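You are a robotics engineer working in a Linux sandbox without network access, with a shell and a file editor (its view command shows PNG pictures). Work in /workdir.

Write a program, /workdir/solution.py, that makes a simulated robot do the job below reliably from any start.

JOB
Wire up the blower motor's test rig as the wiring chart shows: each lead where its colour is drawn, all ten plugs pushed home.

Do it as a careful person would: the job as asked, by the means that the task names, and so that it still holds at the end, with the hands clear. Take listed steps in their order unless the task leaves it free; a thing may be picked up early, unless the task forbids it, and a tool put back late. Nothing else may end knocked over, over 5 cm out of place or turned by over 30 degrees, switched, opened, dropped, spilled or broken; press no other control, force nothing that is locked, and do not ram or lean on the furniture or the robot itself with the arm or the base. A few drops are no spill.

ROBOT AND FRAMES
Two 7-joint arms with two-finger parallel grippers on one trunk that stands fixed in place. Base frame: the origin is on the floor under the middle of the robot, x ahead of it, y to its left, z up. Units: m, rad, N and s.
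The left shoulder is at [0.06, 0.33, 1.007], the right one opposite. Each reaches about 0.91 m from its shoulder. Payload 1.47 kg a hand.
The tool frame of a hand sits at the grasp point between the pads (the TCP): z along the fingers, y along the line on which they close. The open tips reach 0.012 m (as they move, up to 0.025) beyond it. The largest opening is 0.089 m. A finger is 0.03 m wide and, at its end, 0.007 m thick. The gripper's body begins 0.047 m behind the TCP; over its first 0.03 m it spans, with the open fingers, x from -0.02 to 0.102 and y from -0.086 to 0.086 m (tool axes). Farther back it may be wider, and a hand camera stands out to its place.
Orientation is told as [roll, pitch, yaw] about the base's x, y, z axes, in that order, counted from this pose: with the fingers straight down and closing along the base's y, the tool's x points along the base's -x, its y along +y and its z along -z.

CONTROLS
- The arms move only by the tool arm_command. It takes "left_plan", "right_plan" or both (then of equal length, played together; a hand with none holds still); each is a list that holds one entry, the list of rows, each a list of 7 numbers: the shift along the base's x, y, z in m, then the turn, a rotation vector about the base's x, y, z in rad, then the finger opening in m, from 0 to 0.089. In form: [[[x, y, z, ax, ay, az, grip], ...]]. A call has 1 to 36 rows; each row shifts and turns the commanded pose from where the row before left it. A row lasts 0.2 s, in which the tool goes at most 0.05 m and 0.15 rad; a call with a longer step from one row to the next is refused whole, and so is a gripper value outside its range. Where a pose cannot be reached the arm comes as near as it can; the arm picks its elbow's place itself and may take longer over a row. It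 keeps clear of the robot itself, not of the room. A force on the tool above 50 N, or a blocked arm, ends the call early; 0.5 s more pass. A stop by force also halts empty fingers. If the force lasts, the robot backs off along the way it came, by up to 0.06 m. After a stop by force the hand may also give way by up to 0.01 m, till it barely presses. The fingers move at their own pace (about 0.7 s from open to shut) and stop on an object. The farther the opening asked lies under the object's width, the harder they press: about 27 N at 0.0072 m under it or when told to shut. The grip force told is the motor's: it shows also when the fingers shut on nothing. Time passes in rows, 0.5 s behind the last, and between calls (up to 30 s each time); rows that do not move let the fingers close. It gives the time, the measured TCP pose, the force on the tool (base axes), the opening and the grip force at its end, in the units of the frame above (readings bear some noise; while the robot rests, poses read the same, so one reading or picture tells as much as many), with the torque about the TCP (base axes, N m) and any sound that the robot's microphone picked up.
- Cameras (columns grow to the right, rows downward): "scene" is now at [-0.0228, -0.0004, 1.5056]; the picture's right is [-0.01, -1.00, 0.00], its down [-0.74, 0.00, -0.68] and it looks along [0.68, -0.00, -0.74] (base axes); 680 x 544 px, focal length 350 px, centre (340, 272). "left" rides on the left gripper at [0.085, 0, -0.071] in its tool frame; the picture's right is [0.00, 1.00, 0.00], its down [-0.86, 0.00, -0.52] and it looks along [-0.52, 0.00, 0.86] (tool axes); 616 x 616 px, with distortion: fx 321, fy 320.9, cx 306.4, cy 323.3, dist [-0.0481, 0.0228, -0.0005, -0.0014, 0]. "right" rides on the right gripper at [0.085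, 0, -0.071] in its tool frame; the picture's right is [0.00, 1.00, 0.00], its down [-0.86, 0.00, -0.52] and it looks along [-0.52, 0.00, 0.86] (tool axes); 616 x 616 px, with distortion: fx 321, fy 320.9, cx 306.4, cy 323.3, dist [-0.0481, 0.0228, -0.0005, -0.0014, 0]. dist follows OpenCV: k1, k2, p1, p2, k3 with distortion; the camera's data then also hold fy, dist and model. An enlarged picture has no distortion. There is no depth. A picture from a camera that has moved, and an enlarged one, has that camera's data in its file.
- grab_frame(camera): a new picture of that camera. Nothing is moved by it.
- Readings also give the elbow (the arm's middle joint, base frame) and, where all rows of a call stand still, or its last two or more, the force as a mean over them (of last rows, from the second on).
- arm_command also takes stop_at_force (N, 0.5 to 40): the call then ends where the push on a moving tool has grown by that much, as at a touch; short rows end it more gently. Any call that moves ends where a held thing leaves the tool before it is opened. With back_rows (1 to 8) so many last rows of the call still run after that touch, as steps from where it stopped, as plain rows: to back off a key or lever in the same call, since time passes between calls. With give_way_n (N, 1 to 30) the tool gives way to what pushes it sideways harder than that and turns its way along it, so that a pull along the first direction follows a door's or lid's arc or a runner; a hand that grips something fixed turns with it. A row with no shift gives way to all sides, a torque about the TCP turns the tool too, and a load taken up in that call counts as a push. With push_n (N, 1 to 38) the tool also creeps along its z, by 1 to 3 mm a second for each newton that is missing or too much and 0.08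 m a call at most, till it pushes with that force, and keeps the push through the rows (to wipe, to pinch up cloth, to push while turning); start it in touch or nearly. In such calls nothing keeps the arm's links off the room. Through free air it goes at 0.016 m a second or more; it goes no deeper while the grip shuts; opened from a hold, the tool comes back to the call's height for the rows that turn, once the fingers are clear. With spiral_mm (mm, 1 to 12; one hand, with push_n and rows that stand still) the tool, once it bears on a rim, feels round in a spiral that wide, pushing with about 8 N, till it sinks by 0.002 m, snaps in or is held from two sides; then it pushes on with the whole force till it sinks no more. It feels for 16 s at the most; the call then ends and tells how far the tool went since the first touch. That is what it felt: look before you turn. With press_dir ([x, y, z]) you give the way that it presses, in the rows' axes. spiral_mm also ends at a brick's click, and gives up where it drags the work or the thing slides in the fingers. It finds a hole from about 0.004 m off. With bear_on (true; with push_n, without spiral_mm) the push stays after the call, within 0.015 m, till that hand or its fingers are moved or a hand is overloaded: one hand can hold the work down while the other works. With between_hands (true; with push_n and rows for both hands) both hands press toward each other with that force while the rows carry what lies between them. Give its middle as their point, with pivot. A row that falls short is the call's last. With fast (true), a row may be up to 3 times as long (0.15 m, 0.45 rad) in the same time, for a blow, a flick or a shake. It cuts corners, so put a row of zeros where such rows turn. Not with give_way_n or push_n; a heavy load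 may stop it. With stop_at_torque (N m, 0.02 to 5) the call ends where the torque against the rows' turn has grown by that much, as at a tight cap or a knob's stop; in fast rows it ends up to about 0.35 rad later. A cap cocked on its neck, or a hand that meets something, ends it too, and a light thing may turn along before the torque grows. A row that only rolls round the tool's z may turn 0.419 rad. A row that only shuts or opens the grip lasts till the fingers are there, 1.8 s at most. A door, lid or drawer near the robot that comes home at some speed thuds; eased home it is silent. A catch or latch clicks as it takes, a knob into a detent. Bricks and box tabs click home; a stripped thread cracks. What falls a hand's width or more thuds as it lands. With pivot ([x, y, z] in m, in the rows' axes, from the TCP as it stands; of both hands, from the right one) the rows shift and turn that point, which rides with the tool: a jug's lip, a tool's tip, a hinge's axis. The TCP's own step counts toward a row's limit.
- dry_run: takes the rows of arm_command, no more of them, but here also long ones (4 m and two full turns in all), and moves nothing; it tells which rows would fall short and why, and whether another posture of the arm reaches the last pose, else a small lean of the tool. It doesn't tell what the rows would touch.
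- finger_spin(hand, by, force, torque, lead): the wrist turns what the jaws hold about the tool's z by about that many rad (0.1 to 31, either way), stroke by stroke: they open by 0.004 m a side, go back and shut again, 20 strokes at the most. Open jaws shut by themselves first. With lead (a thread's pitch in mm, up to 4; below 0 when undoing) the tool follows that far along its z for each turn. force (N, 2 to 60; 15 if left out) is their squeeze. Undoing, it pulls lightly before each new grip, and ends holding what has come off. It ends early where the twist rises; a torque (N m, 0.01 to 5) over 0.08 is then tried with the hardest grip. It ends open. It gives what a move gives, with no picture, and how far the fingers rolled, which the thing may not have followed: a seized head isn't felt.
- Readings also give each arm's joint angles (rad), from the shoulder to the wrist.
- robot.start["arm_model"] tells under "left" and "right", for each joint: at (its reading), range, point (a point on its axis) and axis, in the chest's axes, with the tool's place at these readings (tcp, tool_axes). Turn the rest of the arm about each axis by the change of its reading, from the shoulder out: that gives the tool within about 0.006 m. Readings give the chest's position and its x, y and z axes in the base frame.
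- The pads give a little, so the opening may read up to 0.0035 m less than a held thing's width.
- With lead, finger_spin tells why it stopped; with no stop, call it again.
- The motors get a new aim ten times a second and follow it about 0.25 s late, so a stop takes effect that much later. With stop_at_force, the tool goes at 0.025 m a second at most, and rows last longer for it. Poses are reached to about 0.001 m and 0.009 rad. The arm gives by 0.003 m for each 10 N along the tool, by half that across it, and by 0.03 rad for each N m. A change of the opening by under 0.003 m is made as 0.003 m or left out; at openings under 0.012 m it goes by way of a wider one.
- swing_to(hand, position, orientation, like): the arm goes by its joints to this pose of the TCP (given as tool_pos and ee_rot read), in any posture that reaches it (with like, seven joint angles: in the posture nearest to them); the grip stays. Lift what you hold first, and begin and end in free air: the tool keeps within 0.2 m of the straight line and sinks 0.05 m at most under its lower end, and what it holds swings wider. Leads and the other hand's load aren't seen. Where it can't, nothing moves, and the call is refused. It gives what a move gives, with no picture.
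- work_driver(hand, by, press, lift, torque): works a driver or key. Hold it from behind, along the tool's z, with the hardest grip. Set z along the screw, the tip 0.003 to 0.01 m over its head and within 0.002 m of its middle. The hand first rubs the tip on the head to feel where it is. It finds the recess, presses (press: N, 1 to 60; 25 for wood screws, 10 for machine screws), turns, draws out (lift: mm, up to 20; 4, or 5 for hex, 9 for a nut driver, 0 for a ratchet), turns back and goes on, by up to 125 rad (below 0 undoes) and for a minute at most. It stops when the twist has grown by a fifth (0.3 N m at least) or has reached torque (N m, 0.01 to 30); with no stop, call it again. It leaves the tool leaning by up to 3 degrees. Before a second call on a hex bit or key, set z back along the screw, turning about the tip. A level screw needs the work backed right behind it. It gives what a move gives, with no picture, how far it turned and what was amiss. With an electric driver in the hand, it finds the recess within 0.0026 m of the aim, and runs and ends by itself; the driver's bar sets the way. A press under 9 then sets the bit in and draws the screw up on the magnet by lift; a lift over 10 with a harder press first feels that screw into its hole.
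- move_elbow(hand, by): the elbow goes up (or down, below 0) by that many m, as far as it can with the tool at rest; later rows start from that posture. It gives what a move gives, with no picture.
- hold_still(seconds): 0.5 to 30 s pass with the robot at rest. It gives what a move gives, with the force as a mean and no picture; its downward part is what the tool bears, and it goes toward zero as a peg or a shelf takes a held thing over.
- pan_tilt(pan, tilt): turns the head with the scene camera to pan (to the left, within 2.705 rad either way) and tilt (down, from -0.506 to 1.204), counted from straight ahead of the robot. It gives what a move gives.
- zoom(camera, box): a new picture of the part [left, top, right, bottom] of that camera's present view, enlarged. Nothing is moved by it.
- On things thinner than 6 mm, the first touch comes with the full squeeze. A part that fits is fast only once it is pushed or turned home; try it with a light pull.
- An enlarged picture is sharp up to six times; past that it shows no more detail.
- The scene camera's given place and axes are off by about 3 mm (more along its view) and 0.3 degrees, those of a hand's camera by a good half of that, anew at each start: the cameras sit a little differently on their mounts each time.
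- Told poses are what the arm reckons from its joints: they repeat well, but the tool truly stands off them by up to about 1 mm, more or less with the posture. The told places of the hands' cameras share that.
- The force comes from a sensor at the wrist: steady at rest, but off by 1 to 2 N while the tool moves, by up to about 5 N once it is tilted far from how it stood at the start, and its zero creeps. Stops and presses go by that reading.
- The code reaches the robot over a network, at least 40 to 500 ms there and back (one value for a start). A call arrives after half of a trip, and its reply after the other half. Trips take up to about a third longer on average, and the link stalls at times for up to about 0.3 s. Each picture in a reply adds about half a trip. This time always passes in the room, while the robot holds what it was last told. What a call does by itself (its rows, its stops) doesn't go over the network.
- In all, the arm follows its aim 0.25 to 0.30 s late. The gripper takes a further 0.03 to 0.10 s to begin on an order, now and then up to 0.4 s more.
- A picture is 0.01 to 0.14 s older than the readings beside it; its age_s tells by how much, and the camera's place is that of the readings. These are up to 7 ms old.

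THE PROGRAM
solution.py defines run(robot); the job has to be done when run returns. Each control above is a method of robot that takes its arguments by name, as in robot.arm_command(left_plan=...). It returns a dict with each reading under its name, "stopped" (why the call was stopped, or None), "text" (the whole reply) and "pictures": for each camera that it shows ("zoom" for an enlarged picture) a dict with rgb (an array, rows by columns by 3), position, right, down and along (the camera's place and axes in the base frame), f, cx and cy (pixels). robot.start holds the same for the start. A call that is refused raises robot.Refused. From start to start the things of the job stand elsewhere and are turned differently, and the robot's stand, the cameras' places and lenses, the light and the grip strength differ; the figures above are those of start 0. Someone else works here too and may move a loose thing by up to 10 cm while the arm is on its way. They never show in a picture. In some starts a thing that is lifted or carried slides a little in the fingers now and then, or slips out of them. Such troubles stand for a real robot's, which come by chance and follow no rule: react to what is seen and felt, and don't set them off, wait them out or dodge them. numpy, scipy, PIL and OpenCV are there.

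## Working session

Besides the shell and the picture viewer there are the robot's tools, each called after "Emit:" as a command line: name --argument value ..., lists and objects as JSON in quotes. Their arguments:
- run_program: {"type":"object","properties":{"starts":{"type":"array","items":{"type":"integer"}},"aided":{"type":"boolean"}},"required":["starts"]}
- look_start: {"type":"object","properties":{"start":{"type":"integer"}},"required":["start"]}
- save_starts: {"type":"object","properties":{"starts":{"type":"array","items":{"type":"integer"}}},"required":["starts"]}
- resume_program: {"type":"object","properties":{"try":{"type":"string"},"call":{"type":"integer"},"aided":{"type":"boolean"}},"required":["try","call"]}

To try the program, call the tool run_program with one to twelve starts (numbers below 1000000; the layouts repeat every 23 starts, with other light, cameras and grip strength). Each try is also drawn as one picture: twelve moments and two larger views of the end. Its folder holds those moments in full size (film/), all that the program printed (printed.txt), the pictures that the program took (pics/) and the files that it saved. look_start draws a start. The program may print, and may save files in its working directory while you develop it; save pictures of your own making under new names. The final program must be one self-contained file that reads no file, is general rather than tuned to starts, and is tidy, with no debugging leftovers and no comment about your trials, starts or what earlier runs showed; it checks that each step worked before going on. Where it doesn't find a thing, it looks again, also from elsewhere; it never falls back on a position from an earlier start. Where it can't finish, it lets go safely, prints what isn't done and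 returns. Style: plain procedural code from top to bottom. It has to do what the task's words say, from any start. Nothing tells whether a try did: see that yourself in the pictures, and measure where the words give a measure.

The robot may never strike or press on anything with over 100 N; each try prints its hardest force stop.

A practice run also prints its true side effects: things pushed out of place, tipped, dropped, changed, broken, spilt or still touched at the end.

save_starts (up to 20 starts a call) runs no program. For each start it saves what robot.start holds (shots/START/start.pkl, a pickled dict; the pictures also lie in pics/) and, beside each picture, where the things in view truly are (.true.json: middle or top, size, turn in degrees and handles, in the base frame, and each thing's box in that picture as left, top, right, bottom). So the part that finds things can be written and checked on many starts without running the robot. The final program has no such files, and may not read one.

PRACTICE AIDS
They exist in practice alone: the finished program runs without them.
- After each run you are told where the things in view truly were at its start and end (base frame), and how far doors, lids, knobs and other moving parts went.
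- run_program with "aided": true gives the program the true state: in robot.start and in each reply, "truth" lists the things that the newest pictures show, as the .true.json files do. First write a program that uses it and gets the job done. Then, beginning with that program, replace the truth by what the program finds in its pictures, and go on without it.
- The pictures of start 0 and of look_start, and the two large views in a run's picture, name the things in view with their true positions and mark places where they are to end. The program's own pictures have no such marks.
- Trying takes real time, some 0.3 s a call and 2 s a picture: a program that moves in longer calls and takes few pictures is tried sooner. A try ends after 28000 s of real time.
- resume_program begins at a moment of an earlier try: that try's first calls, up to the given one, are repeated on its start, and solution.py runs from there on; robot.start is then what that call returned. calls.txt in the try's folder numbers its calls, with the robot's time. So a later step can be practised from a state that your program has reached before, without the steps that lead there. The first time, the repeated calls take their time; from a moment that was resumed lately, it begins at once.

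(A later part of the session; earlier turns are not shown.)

```bash
cd /workdir; cat src/d_plan.py; cat src/e_act.py
```

```text
# ---------------------------------------------------------------- choosing a grip

def hits_rig(job, hand, pose, opening):
    """Whether the hand would come within 3 mm of a box or of a seated plug."""
    across, levels = np.arange(-RIG_HALF_WIDTH, RIG_HALF_WIDTH + 0.002, 0.004), np.linspace(0, BOX_HEIGHT, 21)
    parts = [lattice([0.0], across, levels), lattice([0.015], across, np.arange(BOX_HEIGHT, TALLEST_PART, 0.01)),
             lattice(np.arange(0, BOX_DEPTH, 0.005), [-RIG_HALF_WIDTH, RIG_HALF_WIDTH], levels)]
    sides = np.array([-BODY_HALF_WIDTH, BODY_HALF_WIDTH])
    parts += [lattice(np.arange(-0.045, 0, 0.005), SOCKET_ROW[socket] + sides, SOCKET_HEIGHT + sides)
              for socket in job["seated"]]
    points = from_rig(job["rig"][hand], np.concatenate([part.reshape(-1, 3) for part in parts]))
    x, y, z = ((points - pose[0]) @ pose[1]).T
    behind = [-FINGER_REACH, 0.015, 0.035, 0.065, 0.09]
    half_x = np.interp(-z, behind, [0.015, 0.015, 0.02, 0.02, 0.04])
    half_y = np.interp(-z, behind, [0.007, 0.014, 0.036, 0.048, 0.055]) + opening / 2
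    gripper = (z < FINGER_REACH + 0.003) & (np.abs(x) < half_x + 0.003) & (np.abs(y) < half_y + 0.003)
    camera = (z < -0.044) & (x > 0) & (x < 0.11) & (np.abs(y) < 0.03)
    return bool((gripper | camera).any())


def hits_lead(views, thing, grip):
    """Whether the views agree that a lead is where the fingers would come down and shut."""
    place, axes = grip["pose"]
    half = grip["opening"] / 2 + 0.008
    lowest = FINGER_REACH - (0.008 if grip["floor"] > CABLE_RADIUS else 0.0)
    points = place + lattice(np.linspace(-0.015, 0.015, 16), np.linspace(-half, half, 25),
                             np.arange(lowest, -0.02, -0.0025)).reshape(-1, 3) @ axes.T
    labels = np.stack([labels_at(view, points) for view in views])
    beside = np.abs((points - thing["place"]) @ heading(thing["yaw"] + np.pi / 2)) > 0.010
    solid = (labels != BARE).all(0)
    return any((solid & ((labels == index).sum(0) >= 2) & (beside | (colour != thing["colour"]))).sum() > 6
               for index, colour in enumerate(COLOURS))


def make_grip(job, hand, thing, twist=0.0, lean=0.0, tilt=0.0, setback=0.0, floor=0.001):
    """A way to take a plug or a cable: the hand's pose, its lowest corner so high over the bench, and the opening.

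    Twist turns the hand off the thing's direction, lean rolls it about that direction, tilt leans it back.
    """
    yaw = wrap(thing["yaw"] + twist)
    axes = turn(Z, yaw) @ turn(X, lean) @ attitude(0.0, -tilt - thing["pitch"] * np.sign(np.cos(twist)))
    opening = 0.021 + 0.03 * abs(np.sin(twist))
    place = thing["place"] - setback * heading(thing["yaw"]) - (FINGER_REACH - 0.004) * axes[:, 2]
    corners = lattice([-0.015, 0.015], [-opening / 2 - 0.007, opening / 2 + 0.007], [FINGER_REACH]).reshape(-1, 3)
    rise = max(0.0, job["rig"][hand]["bench"] + floor - (place + corners @ axes.T)[:, 2].min())
    pose = drawn_back((place, axes), -rise / axes[2, 2])
    return {"hand": hand, "pose": pose, "opening": opening, "yaw": yaw, "floor": floor,
            "depth": FINGER_REACH - (thing["place"] - pose[0]) @ axes[:, 2]}


def way_in(job, grip):
    """Poses from where the hand is to high over a grip. The wrist turns the way on which it has no end stop."""
    hand, high = grip["hand"], drawn_back(grip["pose"], 0.10)
    place, axes = pose_of(job, hand)
    if abs(np.arctan2(-axes[1, 0], -axes[0, 0]) - grip["yaw"]) < 150 * DEG:
        return [high]
    return [((place + high[0]) / 2 + 0.03 * Z, attitude(SIDE[hand] * 45 * DEG)), high]


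def workable(job, grip, thing, views, onward=()):
    """Whether the hand can come to a grip without touching anything, and go on from there."""
    hand = grip["hand"]
    return (-75 * DEG < SIDE[hand] * grip["yaw"] < 165 * DEG and stretch(hand, grip["pose"]) < 0.73
            and not hits_rig(job, hand, grip["pose"], grip["opening"])
            and not (views and hits_lead(views, thing, grip))
            and reachable(job, hand, [*way_in(job, grip), grip["pose"], *onward]))


def holding_pose(hold, place, axes):
    """The tool's pose that gives a held plug this place and these axes."""
    tool = axes @ hold["turn"]
    return place - tool @ hold["offset"], tool


def socket_pose(job, hand, hold, socket, roll, gap, aside=(0.0, 0.0)):
    """The tool's pose with the held plug square to a socket and its pin's tip so far before the face."""
    rig = job["rig"][hand]
    local = [-gap - PIN_LENGTH - BODY_HALF_LENGTH, SOCKET_ROW[socket] + aside[0], SOCKET_HEIGHT + aside[1]]
    return holding_pose(hold, from_rig(rig, local), plug_axes(rig["yaw"], 0.0, roll))


def socket_roll(job, hand, socket):
    """The least roll with which a hand reaches a socket, or None."""
    for roll in -SIDE[hand] * np.array([0, 10, 20, 30]) * DEG:
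        if stretch(hand, socket_pose(job, hand, USUAL_HOLD, socket, roll, -PIN_LENGTH)) < 0.70:
            return roll
    return None


def pointing_side(plug):
    return 1.0 if np.sin(plug["yaw"]) > 0 else -1.0


def partner(job, socket):
    """The other socket of the same lead."""
    return next(other for other, colour in enumerate(job["chart"]) if colour == job["chart"][socket] and other != socket)


def route(job, hand, plug, hold, socket):
    """The tool's poses from over a plug to the front of its socket.

    A lead's first plug is drawn a little past the socket and only then turned: that leaves the second one, which
    trails, pointing toward the boxes.
    """
    rig, side = job["rig"][hand], pointing_side(plug)
    start = to_rig(rig, plug["place"])
    if partner(job, socket) in job["seated"]:
        turning = [min(start[0], CARRY_LANE), start[1], CARRY_HEIGHT]
    else:
        turning = [CARRY_LANE, side * max(side * SOCKET_ROW[socket] + 0.06, side * start[1]), CARRY_HEIGHT]
    yaw = SIDE[hand] * np.clip(SIDE[hand] * plug["yaw"], -35 * DEG, 75 * DEG)
    roll = socket_roll(job, hand, socket)
    square = socket_pose(job, hand, hold, socket, roll, 0.025, (0.0, CARRY_HEIGHT - SOCKET_HEIGHT))
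    return [holding_pose(hold, from_rig(rig, turning), plug_axes(yaw, 0.0, roll / 2)), square]


def seating_grip(job, hands, plug, socket, views=()):
    """The squarest grip with which one of the hands can take a plug all the way into a socket, or None."""
    ways = [(abs(twist) + 1.5 * abs(lean) + abs(socket_roll(job, hand, socket)) / DEG + 1000 * floor,
             hand, twist, lean, floor)
            for hand in hands if socket_roll(job, hand, socket) is not None
            for twist in (0, 10, -10, 20, -20) for lean in (0, 8, -8) for floor in (0.001, 0.006)]
    for _, hand, twist, lean, floor in sorted(ways):
        grip = make_grip(job, hand, plug, twist * DEG, lean * DEG, TILT, SETBACK, floor)
        home = socket_pose(job, hand, USUAL_HOLD, socket, socket_roll(job, hand, socket), -PIN_LENGTH)
        onward = [drawn_back(grip["pose"], 0.06), *route(job, hand, plug, USUAL_HOLD, socket), home]
        if grip["depth"] > -0.001 and workable(job, grip, plug, views, onward):
            return dict(grip, seats=True)
    return None


def shifting_grip(job, hands, thing, views=()):
    """A grip, either way round, that is good enough to move a plug or a cable on the bench, or None."""
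    on_cable = thing.get("cable", False)
    leans, setbacks, floors = ((0, 8, -8), (0.0,), (0.0007,)) if on_cable else (
        (0, 10, -10, 19, -19, 27, -27), (0.003, 0.012, -0.008), (0.001, 0.006))
    ways = [(abs(twist) + abs(lean) + 1000 * abs(setback) + 3000 * floor + reverse / 18,
             hand, reverse + twist, lean, setback, floor)
            for hand in hands for reverse in (0, 180) for twist in (0, 20, -20)
            for lean in leans for setback in setbacks for floor in floors if floor < 0.002 or abs(lean) <= 10]
    for _, hand, twist, lean, setback, floor in sorted(ways):
        grip = make_grip(job, hand, thing, twist * DEG, lean * DEG, 0.0, setback, floor)
        if workable(job, grip, thing, views):
            return dict(grip, seats=False)
    return None


def cable_spots(view, plug):
    """Places to take hold of the cable behind a plug, the ones with most room round them first."""
    own = COLOURS.index(plug["colour"])
    points = np.array([point_of(view, cell, CABLE_RADIUS) for cell in np.argwhere(view["labels"] == own)[::4]])
    spots, place, yaw = [], plug["place"] - 0.015 * heading(plug["yaw"]), plug["yaw"]
    for step in range(8 if len(points) else 0):
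        distance = np.linalg.norm(points - (place - 0.015 * heading(yaw)), axis=1)
        if (distance < 0.010).sum() < 4:
            place = place - 0.015 * heading(yaw)
            continue
        middle = points[distance < 0.010].mean(0)
        place, yaw = middle, np.arctan2(*(place - middle)[1::-1])
        if step > 0:
            spots.append({"colour": plug["colour"], "place": place, "yaw": yaw, "pitch": 0.0, "cable": True})
    return sorted(spots, key=lambda spot: -min(free_room(view, spot["place"], own), 0.03))


def shift_poses(job, view, grip, plug, socket):
    """The tool's poses that lay a plug on a free spot from which a hand can take it to its socket, or None."""
    rig, hand, side = job["rig"]["scene"], grip["hand"], pointing_side(plug)
    start = to_rig(rig, plug["place"])
    spots = lattice(np.arange(-0.145, -0.08, 0.015), start[1] + np.arange(-0.45, 0.45, 0.015), [start[2]]).reshape(-1, 3)
    if partner(job, socket) in job["seated"]:
        spots = spots[np.abs(spots[:, 1] - SOCKET_ROW[partner(job, socket)]) < 0.27]
    spots = from_rig(rig, spots[np.linalg.norm(spots - start, axis=1) > 0.025])
    ways = []
    for most, penalty in ((70 * DEG, 0.0), (40 * DEG, 0.02)):
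        yaw = np.clip(plug["yaw"], -most, most)
        body = spots[:, None] + np.outer([-0.03, -0.01, 0.01, 0.03], heading(yaw))
        room = np.minimum(free_room(view, body, COLOURS.index(plug["colour"])).min(1), 0.03)
        ahead = side * (spots[:, 1] - plug["place"][1])
        costs = penalty - room + 0.05 * np.abs(ahead) + 0.1 * np.maximum(-ahead, 0)
        ways += [(cost, yaw, *spot) for cost, spot in zip(costs, spots)]
    takers = [taker for taker in HANDS if socket_roll(job, taker, socket) is not None]
    for _, yaw, *spot in sorted(ways):
        swing = turn(Z, yaw - plug["yaw"])
        down = (spot + swing @ (grip["pose"][0] - plug["place"]) + 0.001 * Z, swing @ grip["pose"][1])
        taking = holding_pose(USUAL_HOLD, np.array(spot), plug_axes(yaw))
        poses = [drawn_back(grip["pose"], 0.045), (down[0] + 0.045 * Z, down[1]), down]
        if (any(SIDE[taker] * yaw > -45 * DEG and stretch(taker, taking) < 0.685 for taker in takers)
                and stretch(hand, down) < 0.70 and not hits_rig(job, hand, down, grip["opening"])
                and reachable(job, hand, [*way_in(job, grip), *poses])):
            return poses
    return None


# ---------------------------------------------------------------- taking, shifting and seating a plug

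def close_views(job, grip, middle):
    """Three views of the place of a grip. The hand ends straight over it."""
    hand, high = grip["hand"], drawn_back(grip["pose"], 0.10)
    sideways = high[1][:, 1] * (-1 if high[1][0, 1] > 0 else 1)
    if abs(sideways[0]) < 0.3:
        sideways = sideways * np.sign(sideways[1]) * SIDE[hand]
    aside = (high[0] + 0.05 * sideways * [1, 1, 0], high[1])
    views = []
    for poses in (way_in(job, grip)[:-1] + [aside], [high], [drawn_back(grip["pose"], 0.065)]):
        move(job, hand, poses, grip["opening"])
        views.append(hand_view(job, hand, middle))
    return views


def refine_plug(views, plug):
    """A plug's pose from close views, or None if it is no longer about where it was."""
    sightings = [seen for view in views[::-1] for seen in loose_plugs(view)
                 if seen["colour"] == plug["colour"] and np.linalg.norm(seen["place"] - plug["place"]) < 0.025]
    fits = [fit_plug(views, start) for start in (*sightings[:1], plug)]
    best = max(fits, key=lambda fit: fit["seen"] - fit["bare"])
    if best["seen"] < 0.45 or best["bare"] > 0.3:
        return None
    return dict(best, pitch=best["pitch"] if abs(best["pitch"]) > 5 * DEG else 0.0)


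def let_go(job, hand, opening=0.024):
    set_grip(job, hand, opening)
    move(job, hand, [drawn_back(pose_of(job, hand), 0.07)], opening)


def take(job, grip, width):
    """Comes down on a grip and shuts the fingers; True if they hold something of about that width."""
    hand, pose, opening = grip["hand"], grip["pose"], grip["opening"]
    over = drawn_back(pose, 0.065)
    if Rotation.from_matrix(pose_of(job, hand)[1] @ pose[1].T).magnitude() > 30 * DEG:
        move(job, hand, [drawn_back(pose_of(job, hand), 0.035), *way_in(job, grip)], opening)
    if move(job, hand, [over], opening):
        if not (move(job, hand, [drawn_back(pose, 0.012)], opening, guard=4.0)
                and move(job, hand, [pose], opening, step=0.002, guard=4.0)):
            move(job, hand, [drawn_back(pose_of(job, hand), 0.001)], opening)
        if np.linalg.norm(pose_of(job, hand)[0] - pose[0]) < 0.007 and -0.002 < set_grip(job, hand, 0.0) - width < 0.003:
            return True
    let_go(job, hand, opening)
    return False


def holds(job, hand):
    return job["now"][hand + "_finger_gap"] > 0.002


def put_down(job, hand):
    """Lowers what the hand holds onto the bench, away from the boxes, and lets go."""
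    rig = job["rig"][hand]
    place, axes = pose_of(job, hand)
    if holds(job, hand):
        x, y, height = to_rig(rig, place)
        over = from_rig(rig, [min(x, CARRY_LANE - 0.015), y, height])
        move(job, hand, [(over, axes)], 0.0, guard=GUARD)
        move(job, hand, [(np.r_[pose_of(job, hand)[0][:2], rig["bench"] + FINGER_REACH + 0.006], axes)], 0.0, guard=GUARD)
    let_go(job, hand)


def shift(job, view, grip, plug, socket, width):
    """Moves a plug, held by itself or by its cable, to where it can be gripped squarely; True if that was done."""
    hand, poses = grip["hand"], shift_poses(job, view, grip, plug, socket)
    if poses is None or not take(job, grip, width):
        return False
    if move(job, hand, poses[:2], 0.0, guard=GUARD):
        move(job, hand, poses[2:], 0.0, guard=GUARD)
        let_go(job, hand, grip["opening"])
        return True
    put_down(job, hand)
    return False


def check_hold(job, hand, colour, hold):
    """The hold as the hand's camera shows it now; as before if the picture doesn't tell."""
    return measure_hold(zoom(job, hand, HOLD_WINDOW), colour, hold) or hold


def feed(job, hand, hold, socket):
    """Feeds the pin into a socket in short steps, giving way to side forces and moments, until it snaps home."""
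    entry, axis = socket_place(job["rig"][hand], socket), heading(job["rig"][hand]["yaw"])
    tip = hold["offset"] + hold["turn"][0] * (BODY_HALF_LENGTH + PIN_LENGTH)
    rest = call(job, "hold_still", seconds=0.6)
    job["sounds"], touch = "", None
    for _ in range(32):
        place, axes = pose_of(job, hand)
        force, torque = (np.subtract(job["now"][hand + name], rest[hand + name])
                         for name in ("_contact_force", "_ft_torque"))
        depth, push = (place + axes @ tip - entry) @ axis, -force @ axis
        if "snap" in job["sounds"]:
            play(job, hand, [[*map(float, force * COMPLIANCE), 0.0, 0.0, 0.0, 0.0]])
            return "home"
        if touch is None and push > 2.0:
            touch = depth
        if not holds(job, hand) or (push > 16.0 and depth - touch < 1.5e-3 and depth < 0.006):
            return "missed"
        if push > 33.0 or depth > PIN_LENGTH + 0.006:
            break
        lever = entry + axis * max(depth, 0.0) / 2 - place
        moment = torque - np.cross(lever, force)
        moment -= axis * (moment @ axis)
        spin = np.clip(0.12 * np.sign(moment) * np.maximum(np.abs(moment) - 0.03, 0.0), -0.02, 0.02)
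        sideways = force + axis * push
        step = axis * (0.0025 if np.linalg.norm(sideways) < 4.0 else 0.0005)
        step += np.clip(sideways * COMPLIANCE, -0.0015, 0.0015) - np.cross(spin, lever)
        play(job, hand, [[*map(float, step), *map(float, spin), 0.0]] + [[0.0] * 7] * 2)
    return "stuck"


def draw_out(job, hand, hold, socket, roll):
    """Draws the pin straight back until it is free of the socket."""
    axis = heading(job["rig"][hand]["yaw"])
    place, axes = pose_of(job, hand)
    free = socket_pose(job, hand, hold, socket, roll, 0.008)[0]
    move(job, hand, [(place + axis * ((free - place) @ axis), axes)], 0.0, step=0.004)


def seat(job, grip, plug, socket):
    """Takes a plug from the bench and pushes it home in a socket; True if it snapped in."""
    hand, colour = grip["hand"], plug["colour"]
    if not take(job, grip, 2 * BODY_HALF_WIDTH):
        return False
    place, axes = pose_of(job, hand)
    hold = dict(USUAL_HOLD, offset=axes.T @ (plug["place"] - place) * [1, 0, 1])
    roll = socket_roll(job, hand, socket)
    carried = move(job, hand, [drawn_back((place, axes), 0.02)], 0.0, guard=GUARD)
    hold = check_hold(job, hand, colour, hold)
    poses = [drawn_back((place, axes), 0.06)]
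    for searched in (SEARCH[:1], SEARCH):
        if not (carried and move(job, hand, poses + route(job, hand, plug, hold, socket)[:1], 0.0, guard=GUARD)):
            break
        hold = check_hold(job, hand, colour, hold)
        poses = route(job, hand, plug, hold, socket)[1:]
        carried = (not hits_rig(job, hand, socket_pose(job, hand, hold, socket, roll, -PIN_LENGTH + 0.002), 0.012)
                   and move(job, hand, poses, 0.0, guard=GUARD))
        for aside in searched:
            carried = carried and move(job, hand, [socket_pose(job, hand, hold, socket, roll, 0.004, aside)], 0.0,
                                       guard=GUARD)
            if not carried:
                break
            outcome = feed(job, hand, hold, socket)
            if outcome == "home":
                job["seated"].add(socket)
                let_go(job, hand)
                return True
            draw_out(job, hand, hold, socket, roll)
            if outcome == "stuck":
                break
    put_down(job, hand)
    return False


# ---------------------------------------------------------------- the job

def find_plugs(job, view, colour, count):
    """The loose plugs of a colour. If the head camera misses one, the hands' cameras look along the bench."""
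    plugs = sorted((plug for plug in loose_plugs(view) if plug["colour"] == colour), key=lambda plug: -plug["area"])
    return plugs[:count]


def pairings(job, plugs, sockets):
    """Each plug with the socket farthest ahead of it; first the plug that has to push its cable least."""
    pairs = [(plug, max(sockets, key=lambda socket: pointing_side(plug) * SOCKET_ROW[socket])) for plug in plugs]
    rig = job["rig"]["scene"]
    return sorted(pairs, key=lambda pair: pointing_side(pair[0]) * (pair[0]["place"] - socket_place(rig, pair[1]))[1])


def work_on_plug(job, view, plug, socket, squarely):
    """Seats a plug if it can be gripped squarely, else shifts it. None if the fingers can't get at it."""
    grip = (squarely and seating_grip(job, HANDS, plug, socket)) or shifting_grip(job, HANDS, plug)
    if grip is None:
        return None
    hands, views = [grip["hand"]], close_views(job, grip, plug["place"])
    plug = refine_plug(views, plug)
    if plug is None:
        return False
    grip = (squarely and seating_grip(job, hands, plug, socket, views)) or shifting_grip(job, hands, plug, views)
    if grip is None:
        return None
    if grip["seats"]:
        return seat(job, grip, plug, socket)
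    return shift(job, view, grip, plug, socket, 2 * BODY_HALF_WIDTH)


def work_on_cable(job, view, plug, socket):
    """Draws a plug free by its cable; True if that was done."""
    for hand in HANDS:
        park(job, hand)
    for spot in cable_spots(view, plug)[:4]:
        grip = shifting_grip(job, HANDS, spot)
        if grip is None:
            continue
        views = close_views(job, grip, spot["place"])
        for seen in cable_spots(views[-1], plug):
            exact = shifting_grip(job, [grip["hand"]], seen, views)
            if exact is not None:
                return shift(job, view, exact, plug, socket, 2 * CABLE_RADIUS)
        break
    return False


def wire_lead(job, colour):
    """Works on one lead until both its plugs are seated, changing the approach after a failure."""
    failures = 0
    for _ in range(9):
        sockets = [socket for socket, drawn in enumerate(job["chart"]) if drawn == colour and socket not in job["seated"]]
        if not sockets:
            return
        view = bench_view(job)
        pairs = pairings(job, find_plugs(job, view, colour, len(sockets)), sockets)
        if not pairs:
            return
        plug, socket = pairs[failures // 4 % len(pairs)]
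        done = None if failures % 4 == 3 else work_on_plug(job, view, plug, socket, failures % 4 < 2)
        if done is None:
            done = work_on_cable(job, view, plug, socket)
        failures = 0 if done else failures + 1
        for hand in HANDS:
            park(job, hand)


def wiring_order(chart):
    """Short and outer leads first, so that the later ones come to lie over them."""
    def span_and_side(colour):
        first, second = SOCKET_ROW[[socket for socket, drawn in enumerate(chart) if drawn == colour]]
        return round(-abs(first + second), 3), first
    return sorted(COLOURS, key=span_and_side)


def run(robot):
    job = {"robot": robot, "now": dict(robot.start), "sounds": "", "rig": {}, "seated": set(),
           "bias": {camera: np.zeros(3) for camera in ("scene", *HANDS)}}
    for hand in HANDS:
        park(job, hand)
    if not (survey(job) and calibrate(job)):
        print("Not done: the rig or its chart was not found, so nothing is wired.")
        return
    for colour in wiring_order(job["chart"]):
        wire_lead(job, colour)
    missing = [f"{colour} plug in socket {socket + 1}" for socket, colour in enumerate(job["chart"])
               if socket not in job["seated"]]
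    print("Not done: " + ", ".join(missing) if missing else "All ten plugs are home.")
```

```bash
cd /workdir; cat src/z_debug.py; ls; ls runs | tail -40; nproc
```

```text
# ======== debugging wrapper (development only)
import pickle as _pk, functools as _ft, time as _time, traceback as _tb
np.set_printoptions(precision=1, suppress=True, linewidth=200)
_LOG = open('log.txt', 'w', buffering=1); _J = {}; _N = [0]; _EV = []
def _log(*a):
    print(f"[{_J['job']['now'].get('clock',0):6.1f} c{_N[0]}]" if _J else '', *a, file=_LOG)
def _true(colour, near):
    T = [t for t in (_J['job']['now'].get('truth') or []) if t['name'] == colour + ' plug']
    if not T: return None
    t = min(T, key=lambda t: np.linalg.norm(np.array(t['centre']) - near))
    R = plug_axes((t['yaw'] + 90) * DEG, (t['tilt'] - 90) * DEG)
    return np.array(t['centre']) - R[:, 0] * 0.0085, wrap((t['yaw'] + 90) * DEG), (t['tilt'] - 90) * DEG
def _plug(p):
    if p is None: return 'None'
    s = f"{p['colour']} {p['place']*1e3} yaw {p['yaw']/DEG:.0f} pitch {p['pitch']/DEG:.0f}"
    if 'seen' in p: s += f" seen {p['seen']:.2f} bare {p['bare']:.2f} cov {p['covered']:.2f}"
    t = _true(p['colour'], p['place'])
    if t and not p.get('cable'): s += f" ERR {(p['place']-t[0])*1e3} {wrap(p['yaw']-t[1])/DEG:.0f} {(p['pitch']-t[2])/DEG:.0f}"
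    return s
def _grip(g):
    if not g: return 'None'
    e = Rotation.from_matrix(g['pose'][1] @ np.diag([-1., 1, -1])).as_euler('xyz') / DEG
    return f"{g['hand']} {g['pose'][0]*1e3} rpy {e} open {g['opening']*1e3:.0f} floor {g['floor']*1e3:.0f} depth {g['depth']*1e3:.1f}"
def _wrap(name, before=None, after=None):
    f = globals()[name]
    @_ft.wraps(f)
    def g(*a, **k):
        if before: before(*a, **k)
        r = f(*a, **k)
        if after: after(r, *a, **k)
        return r
    globals()[name] = g
def _ev(s): _EV.append(s); _log('EVENT', s)
def _call(r, job, control, **k):
    _J['job'] = job
    h = 'left' if 'left_plan' in k else 'right' if 'right_plan' in k else k.get('hand')
    if r.get('stopped') or r.get('heard'):
        _log('   !', control, r.get('stopped'), r.get('heard'), h and (np.array(r[h+'_tool_pos'])*1e3, r[h+'_contact_force'], r[h+'_finger_gap']))
    if _J.get('feed') and h:
        hold, socket, colour = _J['feed']; p, R = pose_of(job, h)
        tip = p + R @ (hold['offset'] + hold['turn'][0] * 0.032) - socket_place(job['rig'][h], socket)
        t = _true(colour, p)
        _log('      f', tip*1e3, 'F', np.array(r[h+'_contact_force']), 'T', r[h+'_ft_torque'], t and f"true x{t[0][0]*1e3:.1f} p{t[2]/DEG:.0f} off{R.T@(t[0]-p)*1e3}")
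_wrap('call', after=_call)
class _Robot:
    def __init__(s, r): s.r = r; s.start = r.start; s.Refused = r.Refused
    def __getattr__(s, n):
        def f(**k):
            _N[0] += 1
            return getattr(s.r, n)(**k)
        return f
def _cal(r, job):
    for c in ('left', 'right', 'scene'): _log('rig', c, job['rig'][c]['origin']*1e3, f"yaw {job['rig'][c]['yaw']/DEG:.2f}", 'bias', job['bias'][c]*1e3)
_wrap('calibrate', after=_cal)
_wrap('feel_bench', after=lambda r, job, hand, view, e: _log('felt', hand, f'{r*1e3:.1f} expected {e*1e3:.1f}'))
def _save(name, obj):
    _pk.dump(obj, open(f'{name}_{_N[0]:04d}.pkl', 'wb'))
def _state(job): return {k: v for k, v in job.items() if k not in ('robot', 'now', 'scene')} | {'now': {k: v for k, v in job['now'].items() if k != 'pictures'}}
_wrap('find_plugs', after=lambda r, job, view, colour, count: (_log('== find', colour, count, *['\n      ' + _plug(p) for p in r]), _save('job', _state(job))))
def _views(r, job, grip, middle):
    _save('views', {'views': [{k: v for k, v in w.items() if k != 'tint'} for w in r], 'grip': grip, 'middle': middle, 'job': _state(job)})
_wrap('close_views', after=_views)
_wrap('refine_plug', after=lambda r, views, plug: (_log('refined', _plug(r)), r is None and _ev('lost')))
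_wrap('seating_grip', after=lambda r, job, hands, plug, socket, views=(): _log('seating_grip', socket, _grip(r)))
_wrap('shifting_grip', after=lambda r, job, hands, thing, views=(): _log('shifting_grip', thing.get('cable', ''), _grip(r)))
_wrap('shift_poses', after=lambda r, *a: _log('shift to', r and r[-1][0]*1e3))
_wrap('take', after=lambda r, job, grip, width: (_log('take', r, 'gap', job['now'][grip['hand']+'_finger_gap'], job['now'][grip['hand']+'_finger_force']), r or _ev('notake')))
_wrap('shift', after=lambda r, job, view, grip, plug, socket, width: _ev(('shift' if width > 0.01 else 'cable') + ('' if r else 'FAIL')))
_wrap('seat', after=lambda r, job, grip, plug, socket: _ev(f"{plug['colour'][:3]}{socket}" + ('' if r else 'FAIL')))
_wrap('move', after=lambda r, job, hand, poses, *a, **k: r or _log('   move short', hand, 'at', pose_of(job, hand)[0]*1e3, 'aim', poses[-1][0]*1e3, job['now'][hand+'_joint angles']))
def _hold(r, picture, colour, hold):
    p, R = picture['tool']; t = _true(colour, p); s = ''
    if t: s = f" true off {R.T@(t[0]-p)*1e3} pitch {t[2]/DEG:.0f}"
    def d(h): return f"{h['offset']*1e3} pitch {np.arcsin((R@h['turn'].T)[2,0])/DEG:.1f}"
    _log('hold', d(hold), '->', r and d(r), s)
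    _save('hold', {'picture': picture, 'colour': colour, 'hold': hold, 'true': t})
_wrap('measure_hold', after=_hold)
_wrap('feed', before=lambda job, hand, hold, socket: _J.update(feed=(hold, socket, job['chart'][socket])),
      after=lambda r, *a: (_J.update(feed=None), _log('feed', r), r == 'home' or _ev(r)))
_run = run
def run(robot):
    t0 = _time.time()
    try: _run(_Robot(robot))
    except Exception:
        _log(_tb.format_exc()); raise
    finally: print(' '.join(_EV), f'{_time.time()-t0:.0f}s')
__pycache__
base.py
build.sh
clean.py
geo.py
kin.py
mk.py
mont.py
pics
runs
shots
solution.py
src
start0
t1.py
t10.py
t11.py
t12.py
t13.py
t14.py
t15.py
t16.py
t2.py
t3.py
t4.py
t5.py
t6.py
t7.py
t8.py
t9.py
tv.py
v
003_start0
004_start0
005_start0
006_start0
007_start0
008_start0
009_start1
009_start15
009_start17
009_start22
009_start4
009_start5
010_start23
010_start24
010_start25
010_start26
010_start27
010_start28
010_start29
010_start30
010_start31
010_start32
010_start33
010_start34
011_start0
012_start0
012_start1
012_start22
013_start0
2
```

View /workdir/start0/pics/000_scene.png

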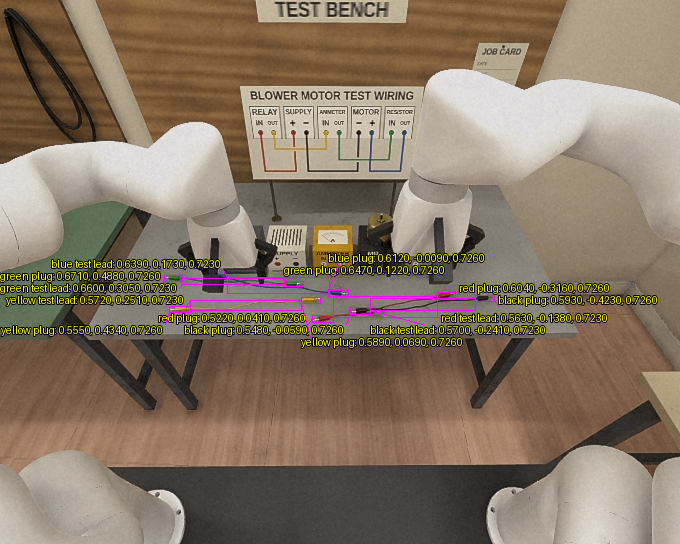

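```bash
cd /workdir; ls runs/012_start0 | head -80; ls runs/012_start0/film; grep -v "^\[.*\]       f " runs/012_start0/log.txt | cut -c1-190 | head -120
```

```text
calls.txt
film
film.png
hold_0049.pkl
hold_0051.pkl
hold_0579.pkl
hold_0581.pkl
hold_0731.pkl
hold_0733.pkl
hold_0776.pkl
hold_0778.pkl
hold_0863.pkl
hold_0865.pkl
hold_0926.pkl
hold_0928.pkl
job_0035.pkl
job_0060.pkl
job_0079.pkl
job_0098.pkl
job_0109.pkl
job_0127.pkl
job_0155.pkl
job_0173.pkl
job_0193.pkl
job_0220.pkl
job_0245.pkl
job_0278.pkl
job_0303.pkl
job_0328.pkl
job_0353.pkl
job_0380.pkl
job_0415.pkl
job_0448.pkl
job_0481.pkl
job_0508.pkl
job_0536.pkl
job_0565.pkl
job_0607.pkl
job_0633.pkl
job_0659.pkl
job_0688.pkl
job_0698.pkl
job_0717.pkl
job_0762.pkl
job_0801.pkl
job_0811.pkl
job_0821.pkl
job_0839.pkl
job_0849.pkl
job_0892.pkl
job_0912.pkl
log.txt
pics
printed.txt
solution.py
views_0042.pkl
views_0067.pkl
views_0076.pkl
views_0086.pkl
views_0095.pkl
views_0106.pkl
views_0116.pkl
views_0134.pkl
views_0142.pkl
views_0162.pkl
views_0180.pkl
views_0201.pkl
views_0209.pkl
views_0227.pkl
views_0252.pkl
views_0285.pkl
views_0310.pkl
views_0335.pkl
views_0360.pkl
views_0387.pkl
views_0422.pkl
views_0455.pkl
views_0488.pkl
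views_0497.pkl
views_0516.pkl
00_0s.png
01_41s.png
02_91s.png
03_149s.png
04_206s.png
05_298s.png
06_420s.png
07_580s.png
08_766s.png
09_950s.png
10_1118s.png
11_1241s.png
[  30.0 c19]    ! arm_command stopped in row 14 (left hand): the force on the tool changed by as much as was asked; the commanded pose now lies on the row's line, as far along as the tool go
[  31.3 c20] felt left 720.0 expected 719.8
[  52.2 c31]    ! arm_command stopped in row 18 (right hand): the force on the tool changed by as much as was asked; the commanded pose now lies on the row's line, as far along as the tool g
[  53.5 c32] felt right 719.8 expected 723.2
[  55.8 c33] rig left [690.6  10.6 720. ] yaw 0.08 bias [ 0.1  0.  -0.2]
[  55.8 c33] rig right [690.7   7.2 719.8] yaw -0.07 bias [-1.   0.   3.7]
[  55.8 c33] rig scene [690.7   8.9 719.9] yaw 0.01 bias [-0.3 -9.6 -0.1]
[  55.8 c35] == find blue 2 
      blue [612.9  -0.4 725.9] yaw -93 pitch 0 ERR [-0.1  0.2 -0.1] 4 0 
      blue [674.9 341.6 725.9] yaw 76 pitch 0 ERR [-0.6 -2.3 -0.4] 3 2
[  55.8 c36] seating_grip 9 right [613.6  10.  748. ] rpy [  0.  -10.  -93.4] open 21 floor 1 depth 1.4
[  64.2 c42] refined blue [610.8  -0.9 726.8] yaw -98 pitch 0 seen 1.00 bare 0.00 cov 0.00 ERR [-2.2 -0.4  0.8] -1 0
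[  64.2 c43] seating_grip 9 right [612.2   9.2 748. ] rpy [  0.  -10.  -97.6] open 21 floor 1 depth 2.3
[  71.8 c47] take True gap 0.012 26.9
[  74.1 c49] hold [-6.4  0.  23.1] pitch -0.3 -> [-8.7 -1.4 25.6] pitch 1.5  true off [-5.2  0.1 23.2] pitch 0
[  91.1 c51] hold [-8.7 -1.4 25.6] pitch 0.2 -> [-9.4 -1.6 25.6] pitch 0.5  true off [-5.9  0.9 22.9] pitch -1
[  95.6 c53]    move short right at [ 627.3 -286.5  805.9] aim [ 641.5 -288.1  788.9] [-2.976, -0.459, 3.053, 1.965, 0.023, 0.585, -3.063]
[ 100.6 c55]    ! arm_command stopped in row 2 (right hand): the force on the tool changed by as much as was asked; the commanded pose now lies on the row's line, as far along as the tool go
[ 100.6 c55]    move short right at [ 595.6 -286.9  759.4] aim [ 595.4 -286.3  750.8] [-2.943, -0.482, 3.032, 2.103, 0.056, 0.426, -3.079]
[ 103.0 c57] EVENT blu9FAIL
[ 105.2 c60] == find blue 2 
      blue [647.3  -9.6 725.9] yaw 46 pitch 0 ERR [ 0.5 -2.8 -1.5] 3 3 
      blue [ 612.3 -290.4  725.9] yaw -34 pitch 0 ERR [ 3.4 -3.  -4.1] -1 7
[ 105.2 c61] seating_grip 9 right [ 603.7 -284.6  748. ] rpy [  0.  -10.  -34.2] open 21 floor 1 depth 1.4
[ 113.1 c67] refined blue [ 608.4 -288.9  728.2] yaw -34 pitch 0 seen 0.98 bare 0.02 cov 0.00 ERR [-0.5 -1.5 -1.9] -1 7
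[ 113.1 c67] seating_grip 9 None
[ 113.1 c67] shifting_grip  None
[ 117.1 c70] shifting_grip True right [ 540.5 -181.7  745.5] rpy [  0.    0.  -74.9] open 21 floor 1 depth 1.9
[ 127.4 c79] == find blue 2 
      blue [647.5  -9.5 725.9] yaw 45 pitch 0 ERR [ 0.7 -2.7 -1.5] 2 3 
      blue [ 612.5 -290.7  725.9] yaw -34 pitch 0 ERR [ 3.6 -3.3 -4.1] -1 7
[ 127.4 c80] shifting_grip  right [ 610.1 -289.   746.9] rpy [  0.    0.  -34.3] open 21 floor 1 depth 4.0
[ 133.7 c86] refined blue [ 608.2 -289.   727.9] yaw -35 pitch 0 seen 0.98 bare 0.02 cov 0.00 ERR [-0.7 -1.6 -2.1] -2 7
[ 133.7 c86] shifting_grip  None
[ 137.4 c89] shifting_grip True right [ 540.4 -182.   745.5] rpy [  0.   0. -74.] open 21 floor 1 depth 1.9
[ 147.6 c98] == find blue 2 
      blue [647.3  -9.6 725.9] yaw 45 pitch 0 ERR [ 0.5 -2.8 -1.5] 2 3 
      blue [ 612.3 -290.4  725.9] yaw -34 pitch 0 ERR [ 3.4 -3.  -4.1] -1 7
[ 147.6 c100] shifting_grip True right [ 540.6 -182.3  745.5] rpy [  0.    0.  -74.4] open 21 floor 1 depth 1.9
[ 157.3 c109] == find blue 2 
      blue [647.3  -9.6 725.9] yaw 45 pitch 0 ERR [ 0.5 -2.8 -1.5] 2 3 
      blue [ 612.3 -290.4  725.9] yaw -34 pitch 0 ERR [ 3.4 -3.  -4.1] -1 7
[ 157.3 c110] seating_grip 7 right [639.5 -16.5 748. ] rpy [  0.  -10.   35.3] open 26 floor 1 depth 1.4
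[ 164.9 c116] refined blue [646.9  -9.4 728.5] yaw 44 pitch 0 seen 1.00 bare 0.01 cov 0.00 ERR [ 0.1 -2.7  1.1] 1 3
[ 164.9 c116] seating_grip 7 None
[ 164.9 c117] shifting_grip  right [642.9  -7.4 754.3] rpy [-10.    0.   24.4] open 31 floor 6 depth -1.0
[ 164.9 c118] shift to [571.6  -7.4 755.3]
[ 175.9 c124] take False gap 0.0308 0.0
[ 175.9 c124] EVENT notake
[ 175.9 c124] EVENT shiftFAIL
[ 179.9 c127] == find blue 2 
      blue [653.4   0.4 725.9] yaw 47 pitch 0 ERR [-0.5 -3.8 -0.7] 3 4 
      blue [ 612.5 -291.1  725.9] yaw -41 pitch 0 ERR [ 3.1 -3.4 -4.1] -2 7
[ 179.9 c128] seating_grip 7 right [645.5  -6.2 748. ] rpy [  0.  -10.   27.1] open 31 floor 1 depth 1.5
[ 186.6 c131]    move short right at [617.    9.8 846.9] aim [630.  -14.1 846.5] [-2.52, -0.618, 3.06, 1.583, 0.023, 0.766, -3.056]
[ 187.8 c133]    move short right at [625.3   2.5 830. ] aim [635.4 -11.3 812. ] [-2.525, -0.658, 3.047, 1.571, 0.028, 0.744, -3.067]
[ 187.8 c134] refined blue [654.5   1.3 727.8] yaw 45 pitch 0 seen 1.00 bare 0.00 cov 0.00 ERR [ 0.6 -2.8  1.2] 1 4
[ 187.8 c134] seating_grip 7 None
[ 187.8 c134] shifting_grip  None
[ 191.9 c136] shifting_grip True left [601.5 -50.8 745.7] rpy [ 0.   0.  40.4] open 21 floor 1 depth 1.7
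[ 198.6 c143] shifting_grip True left [593.1 -51.7 745.7] rpy [ 0.   0.  42.5] open 21 floor 1 depth 1.8
[ 198.6 c144] shift to [515.4 -51.7 746.7]
[ 206.3 c148] take True gap 0.0032 26.2
[ 216.7 c152] EVENT cable
[ 219.4 c155] == find blue 2 
      blue [573.5   3.1 725.9] yaw 47 pitch 0 ERR [-0.4 -3.  -0.4] 3 2 
      blue [ 606.3 -274.3  725.9] yaw -36 pitch 0 ERR [-0.  -2.5 -0.4] 2 2
[ 219.4 c156] seating_grip 9 right [ 597.8 -268.2  748. ] rpy [  0.  -10.  -35.6] open 21 floor 1 depth 1.4
[ 226.1 c162] refined blue [ 604.7 -274.   726.8] yaw -38 pitch 0 seen 0.99 bare 0.01 cov 0.00 ERR [-1.6 -2.2  0.5] 0 2
[ 226.1 c162] seating_grip 9 None
[ 226.1 c163] shifting_grip  right [ 613.9 -275.2  753.5] rpy [-10.   0. -38.] open 21 floor 6 depth -2.1
[ 226.1 c164] shift to [ 554.9 -440.2  754.5]
[ 238.3 c170] take False gap 0.0208 0.0
[ 238.3 c170] EVENT notake
[ 238.3 c170] EVENT shiftFAIL
[ 241.7 c173] == find blue 2 
      blue [573.5   3.1 725.9] yaw 46 pitch 0 ERR [-0.4 -3.  -0.4] 2 2 
      blue [ 606.5 -274.2  725.9] yaw -32 pitch 0 ERR [-0.5 -1.9 -0.4] 2 2
[ 241.7 c174] seating_grip 9 right [ 597.7 -268.6  748. ] rpy [  0.  -10.  -32.3] open 21 floor 1 depth 1.4
[ 249.0 c180] refined blue [ 605.5 -274.3  727. ] yaw -34 pitch 0 seen 1.00 bare 0.00 cov 0.00 ERR [-1.4 -2.1  0.7] 0 2
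[ 249.0 c180] seating_grip 9 None
[ 249.0 c181] shifting_grip  right [ 612.2 -278.8  750.8] rpy [  0.   0. -34.] open 21 floor 6 depth 1.2
[ 249.0 c182] shift to [ 552.3 -458.8  751.8]
[ 258.1 c186] take True gap 0.012 26.8
[ 274.1 c190] EVENT shift
[ 276.6 c193] == find blue 2 
      blue [ 549.3 -129.9  725.9] yaw 77 pitch 0 ERR [-0.1 -3.5 -0.1] -2 0 
      blue [ 547.1 -458.6  725.9] yaw -44 pitch 0 ERR [-1.  -1.7 -0.1] 2 0
[ 276.6 c195] seating_grip 7 left [ 546.9 -140.   748.2] rpy [  0.  -10.   77.1] open 21 floor 1 depth 1.2
[ 286.3 c201] refined blue [ 549.1 -126.1  726.6] yaw 79 pitch 0 seen 0.99 bare 0.01 cov 0.00 ERR [-0.3  0.2  0.6] -0 0
[ 286.3 c201] seating_grip 7 None
[ 286.3 c201] shifting_grip  None
[ 290.0 c203] shifting_grip True left [ 519.3 -212.8  745.7] rpy [ 0.   0.  60.9] open 21 floor 1 depth 1.7
[ 298.0 c210] shifting_grip True left [ 515.7 -218.9  745.7] rpy [ 0.   0.  63.4] open 21 floor 1 depth 1.8
[ 298.0 c211] shift to [ 516.5 -109.1  746.7]
[ 308.5 c217] take False gap 0.0208 0.1
[ 308.5 c217] EVENT notake
[ 308.5 c217] EVENT cableFAIL
[ 312.1 c220] == find red 2 
      red [ 602.6 -316.5  725.9] yaw -77 pitch 0 ERR [-1.1 -0.9 -0.1] 4 0 
      red [519.8   9.4 725.9] yaw 89 pitch 0 ERR [-0.1 -4.1 -0.1] 0 0
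[ 312.1 c221] seating_grip 0 left [519.6  -1.  748.2] rpy [ -0.  -10.   89.1] open 21 floor 1 depth 1.2
[ 320.1 c227] refined red [519.8  13.8 726.5] yaw 90 pitch 5 seen 1.00 bare 0.00 cov 0.00 ERR [-0.1  0.3  0.5] 1 5
[ 320.1 c232] seating_grip 0 None
[ 320.1 c233] shifting_grip  left [519.8   8.8 747.4] rpy [ 0.  -5.4 90.3] open 21 floor 1 depth 3.7
[ 320.1 c234] shift to [544.    9.1 748.4]
[ 329.6 c238] take True gap 0.012 26.9
[ 338.0 c242] EVENT shift
[ 340.7 c245] == find red 2 
      red [ 602.4 -314.5  725.9] yaw -71 pitch 0 ERR [-1.3 -0.7 -0.1] 3 0 
      red [544.6  13.  725.9] yaw 74 pitch 0 ERR [-1.1 -4.8 -0.1] -0 0
[ 340.7 c246] seating_grip 0 left [541.6   3.  748.2] rpy [  0.  -10.   73.6] open 21 floor 1 depth 1.2
[ 349.7 c252] refined red [545.   17.2 727.1] yaw 74 pitch 0 seen 0.99 bare 0.00 cov 0.00 ERR [-0.7 -0.6  1.1] 0 0
[ 349.7 c265] seating_grip 0 None
[ 349.7 c266] shifting_grip  left [544.2  14.4 748.1] rpy [ 0.   0.  74.3] open 21 floor 1 depth 4.0
[ 349.7 c267] shift to [559.6 -15.6 749.1]
[ 360.4 c271] take True gap 0.012 27.1
[ 369.0 c275] EVENT shift
[ 371.7 c278] == find red 2 
      red [ 602.7 -314.7  725.9] yaw -72 pitch 0 ERR [-1.1 -0.9 -0.1] 3 0 
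```

```bash
cd /workdir; cat kin.py; cat t11.py; cat tv.py; cat t15.py; cat src/x_post.py
```

```text
import numpy as np,pickle
from scipy.spatial.transform import Rotation as Rot
from scipy.optimize import least_squares
R0=np.diag([-1.,1.,-1.])
def ori(yaw=0,pitch=0,roll=0):
    return Rot.from_euler('xyz',[roll,pitch,yaw]).as_matrix()@R0
st=pickle.load(open('/workdir/shots/0/start.pkl','rb'))
AM=st['arm_model']; CH=np.array(st['chest position'])
def rot(a,t):
    K=np.array([[0,-a[2],a[1]],[a[2],0,-a[0]],[-a[1],a[0],0]]); return np.eye(3)+np.sin(t)*K+(1-np.cos(t))*K@K
def fk(h,q):
    m=AM[h]; R=np.eye(3); t=np.zeros(3); pts=[]; axs=[]
    for i in range(7):
        a=np.array(m['axis'][i]); a=a/np.linalg.norm(a); p=np.array(m['point'][i])
        pts.append(R@p+t+CH); axs.append(R@a)
        Q=rot(a,q[i]-m['at'][i]); t=t+R@(p-Q@p); R=R@Q
    return R@np.array(m['tcp'])+t+CH, R@np.array(m['tool_axes']).T, np.array(pts), np.array(axs)
def ik(h,p,R,q0,margin=0.05,it=60):
    rg=np.array(AM[h]['range']); lo=rg[:,0]+margin; hi=rg[:,1]-margin
    q=np.clip(np.array(q0,float),lo,hi)
    for _ in range(it):
        pp,RR,pts,axs=fk(h,q)
        e=np.r_[p-pp,0.3*Rot.from_matrix(R@RR.T).as_rotvec()]
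        if np.linalg.norm(e)<2e-4: break
        J=np.vstack([np.cross(axs,pp-pts).T,0.3*axs.T]); free=np.ones(7,bool)
        for k in range(3):
            Jf=J*free; dq=Jf.T@np.linalg.solve(Jf@Jf.T+2e-4*np.eye(6),e)
            bad=((q<=lo)&(dq<0))|((q>=hi)&(dq>0))
            if not bad.any(): break
            free&=~bad
        dq*=min(1,0.3/max(1e-9,abs(dq).max())); q=np.clip(q+dq,lo,hi)
    return q,np.linalg.norm(e)
if __name__=='__main__':
    np.set_printoptions(precision=2,suppress=True,linewidth=200)
    print(fk('left',[2.676,-0.578,-2.199,1.963,-1.049,0.672,-2.03])[:2])
    for th in (0,10,20):
      for roll in (0,-15):
        print('tilt',th,'roll',roll)
        for y in np.arange(-0.2,0.46,0.08):
            out=[]
            for x in (0.66,0.70):
                q,e=ik('left',np.array([x,y,0.785]),ori(0,-np.radians(th),np.radians(roll)),[1.5,-0.5,-1.5,2,-0.6,1,-2.5])
                out.append(f'{e*1000:5.1f} {q}')
            print(f'{y:.2f}',*out)
from kin import *
np.set_printoptions(precision=2,suppress=True,linewidth=200)
def follow(h,q,poses,W=np.ones(7),step=0.01):
    q=np.array(q,float); rg=np.array(AM[h]['range']); worst=0
    for p1,R1 in poses:
        p0,R0_=fk(h,q)[:2]; rv=Rot.from_matrix(R1@R0_.T).as_rotvec(); n=int(max(np.linalg.norm(p1-p0)/step,np.linalg.norm(rv)/0.04))+1
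        for i in range(1,n+1):
            q,e=ik(h,p0+(p1-p0)*i/n,Rot.from_rotvec(rv*i/n).as_matrix()@R0_,q,margin=0.0,it=6); worst=max(worst,e)
    return q,worst
if __name__=='__main__':
    d=np.radians
    print(follow('left',[-2.218,0.998,2.032,2.217,-0.853,1.545,-2.419],[(np.array([0.58,0.24,0.84]),ori(0,-0.21))]),'obs [-1.035,0.885,1.386,2.091,-1.196,0.991,-2.19]')
    print(follow('left',[-1.035,0.885,1.386,2.091,-1.196,0.991,-2.19],[(np.array([0.58,0.06,0.84]),ori(0,-0.21))]),'obs [-0.506, 0.935, 1.274, 1.845, -1.203, 1.079, -1.93]')
    print(follow('left',[-2.555, 0.787, 2.096, 2.279, -0.672, 1.381, -2.688],[(np.array([0.565,-0.03,0.846]),ori(d(93),d(-10))),(np.array([0.614,-0.0218,0.8115]),ori(d(93),d(-10)))]),'obs [-2.239, -0.984, 2.623, 1.094, 0.298, 1.253, -1.042]')
    print(follow('left',[-2.604, 0.737, 2.121, 2.292, -0.63, 1.344, -2.726],[(np.array([0.56,0.23,0.846]),ori(d(34),d(-10))),(np.array([0.5944,0.2781,0.8129]),ori(d(34),d(-10)))]),'obs [-0.71, 0.562, 0.897, 2.039, -0.826, 0.763, -1.847]')
exec(open('clean.py').read())
import pickle,sys
PAL=np.array([(0,0,255),(0,220,255),(0,170,0),(255,80,0),(0,0,0),(200,200,200),(110,110,110)],np.uint8)
rows=[]
for f in sys.argv[1:]:
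    d=pickle.load(open(f,'rb')); ims=[]
    g=d['grip']; p,R=g['pose']; h=g['opening']/2+0.008
    for v in d['views']:
        im=PAL[v['labels']].copy()
        for z in (0.025,0.0):
            c=cells_of(v,p+np.array([[-0.015,-h,z],[0.015,-h,z],[0.015,h,z],[-0.015,h,z]])@R.T)
            cv2.polylines(im,[np.int32(c[:,::-1])],True,(255,0,255) if z else (255,255,255),1)
        ims.append(im[130:430,130:430][::-1,::-1])
    rows.append(np.hstack(ims))
if len(rows)%2: rows.append(rows[0]*0)
cv2.imwrite('v/a.png',np.vstack([np.hstack(rows[i:i+2]) for i in range(0,len(rows),2)]))
src=open('clean.py').read().replace("    def misses(change):\n        front_miss","    ROWS[:]=[front,rear,tip,column]\n    def misses(change):\n        front_miss")
ROWS=[]
exec(src)
import pickle,glob,sys
np.set_printoptions(precision=1,suppress=True,linewidth=200)
D=[]
for f in sorted(sum([glob.glob(a) for a in sys.argv[1:]],[])):
    d=pickle.load(open(f,'rb')); p=d['picture']; t=d['true']
    if t is None: continue
    tcp,ax=p['tool']; R=plug_axes(t[1],t[2]); off=ax.T@(t[0]-tcp)
    if np.linalg.norm(off)>0.05: continue
    ROWS[:]=[]; m=measure_hold(p,d['colour'],USUAL_HOLD)
    if not ROWS: print(f[5:],d['colour'],'none'); continue
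    if abs(project(p,t[0]+R@[0.015,0,0.006])[1]-ROWS[0])>35 or abs(ROWS[0]-ROWS[1]-305)>40: continue
    D.append((f,d['colour'],p,t[0],R,np.array(ROWS[:3]),off,m,t))
def res(v,d):
    marks=np.array([[v[0],0,5.6],[v[1],0,-5.3],[32,0,v[2]]])*1e-3
    return project(d[2],d[3]+marks@d[4].T)[:,1]-d[5]
def allres(v):
    r=np.array([res(v,d) for d in D]); return np.r_[r[:,0]/8,(r[:,1]-r[:,0])/2,(r[:,2]-r[:,0])/2]
v=least_squares(allres,[14.4,-14.6,1.2],loss='soft_l1').x; print('marks',np.round(v,2).tolist())
for d in D:
    r=res(v,d); m=d[7]
    print(d[0][5:],d[1][:4],f'{r[0]:5.1f} {r[1]-r[0]:5.1f} {r[2]-r[0]:5.1f}',m and f"err {(m['offset']-d[6])*1e3} {np.arcsin((d[2]['tool'][1]@m['turn'].T)[2,0])/DEG-d[8][2]/DEG:.1f}")

def run(robot):
    job={"robot":robot,"now":dict(robot.start),"sounds":""}
    def show(t,h,r=None):
        n=job['now']; print(t,n['clock'],n[h+'_tool_pos'],n[h+'_ee_rot'],n[h+'_joint angles'],n[h+'_elbow'],r)
    def swing(h,p,yaw,like):
        try: r=call(job,'swing_to',hand=h,position=[p[0],SIDE[h]*p[1],p[2]],orientation=[0,0,SIDE[h]*yaw],like=like); show('swing',h,r['stopped'])
        except robot.Refused as e: print('refused',e)
    OUT=([0.34,0.58,0.98],0.6,[-2.15,1.38,2.12,2.22,-1.07,1.87,-2.35])
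    IN=([0.50,0.36,0.98],-1.0,[0.96,0.94,-1.35,2.07,1.03,1.34,1.3])
    for h in HANDS: swing(h,*OUT)
    look=call(job,'grab_frame',camera='scene')
    for h in HANDS:
        s=SIDE[h]
        swing(h,*IN)
        for (x,y,yaw,sy) in ((0.6,0.19,-70,0.27),(0.6,0.25,-100,0.137),(0.6,0.0,-70,0.07),(0.6,0.0,-90,0.0),(0.6,-0.1,-70,-0.05),(0.6,0.05,-100,-0.06),(0.6,0.55,-90,0.4),(0.6,0.25,-150,0.1)):
            R=attitude(s*yaw*DEG,-10*DEG); g=np.array([x,s*y,0.748])
            poses=[(g-0.1*R[:,2],R),(g,R),(g+[0,0,0.06],R),(np.array([0.61,s*y,0.81]),attitude(s*np.clip(yaw,-75,75)*DEG,-10*DEG)),(np.array([0.67,s*sy,0.79]),attitude(0,-10*DEG))]
            if h=='left': print(x,y,yaw,sy,robot.dry_run(**{h+'_plan':[rows_through(pose_of(job,h),poses,0.03,4,4)]})['text'][:150])
        R=attitude(-s*70*DEG,-10*DEG)
        show('go',h,move(job,h,[(np.array([0.6,s*0.05,0.85]),R),(np.array([0.6,s*0.05,0.82]),attitude(0,-10*DEG))],0.03))
        show('back',h,move(job,h,[(np.array([0.5,s*0.36,0.98]),attitude(-s*1.0))],0.03))
        swing(h,*OUT)
```

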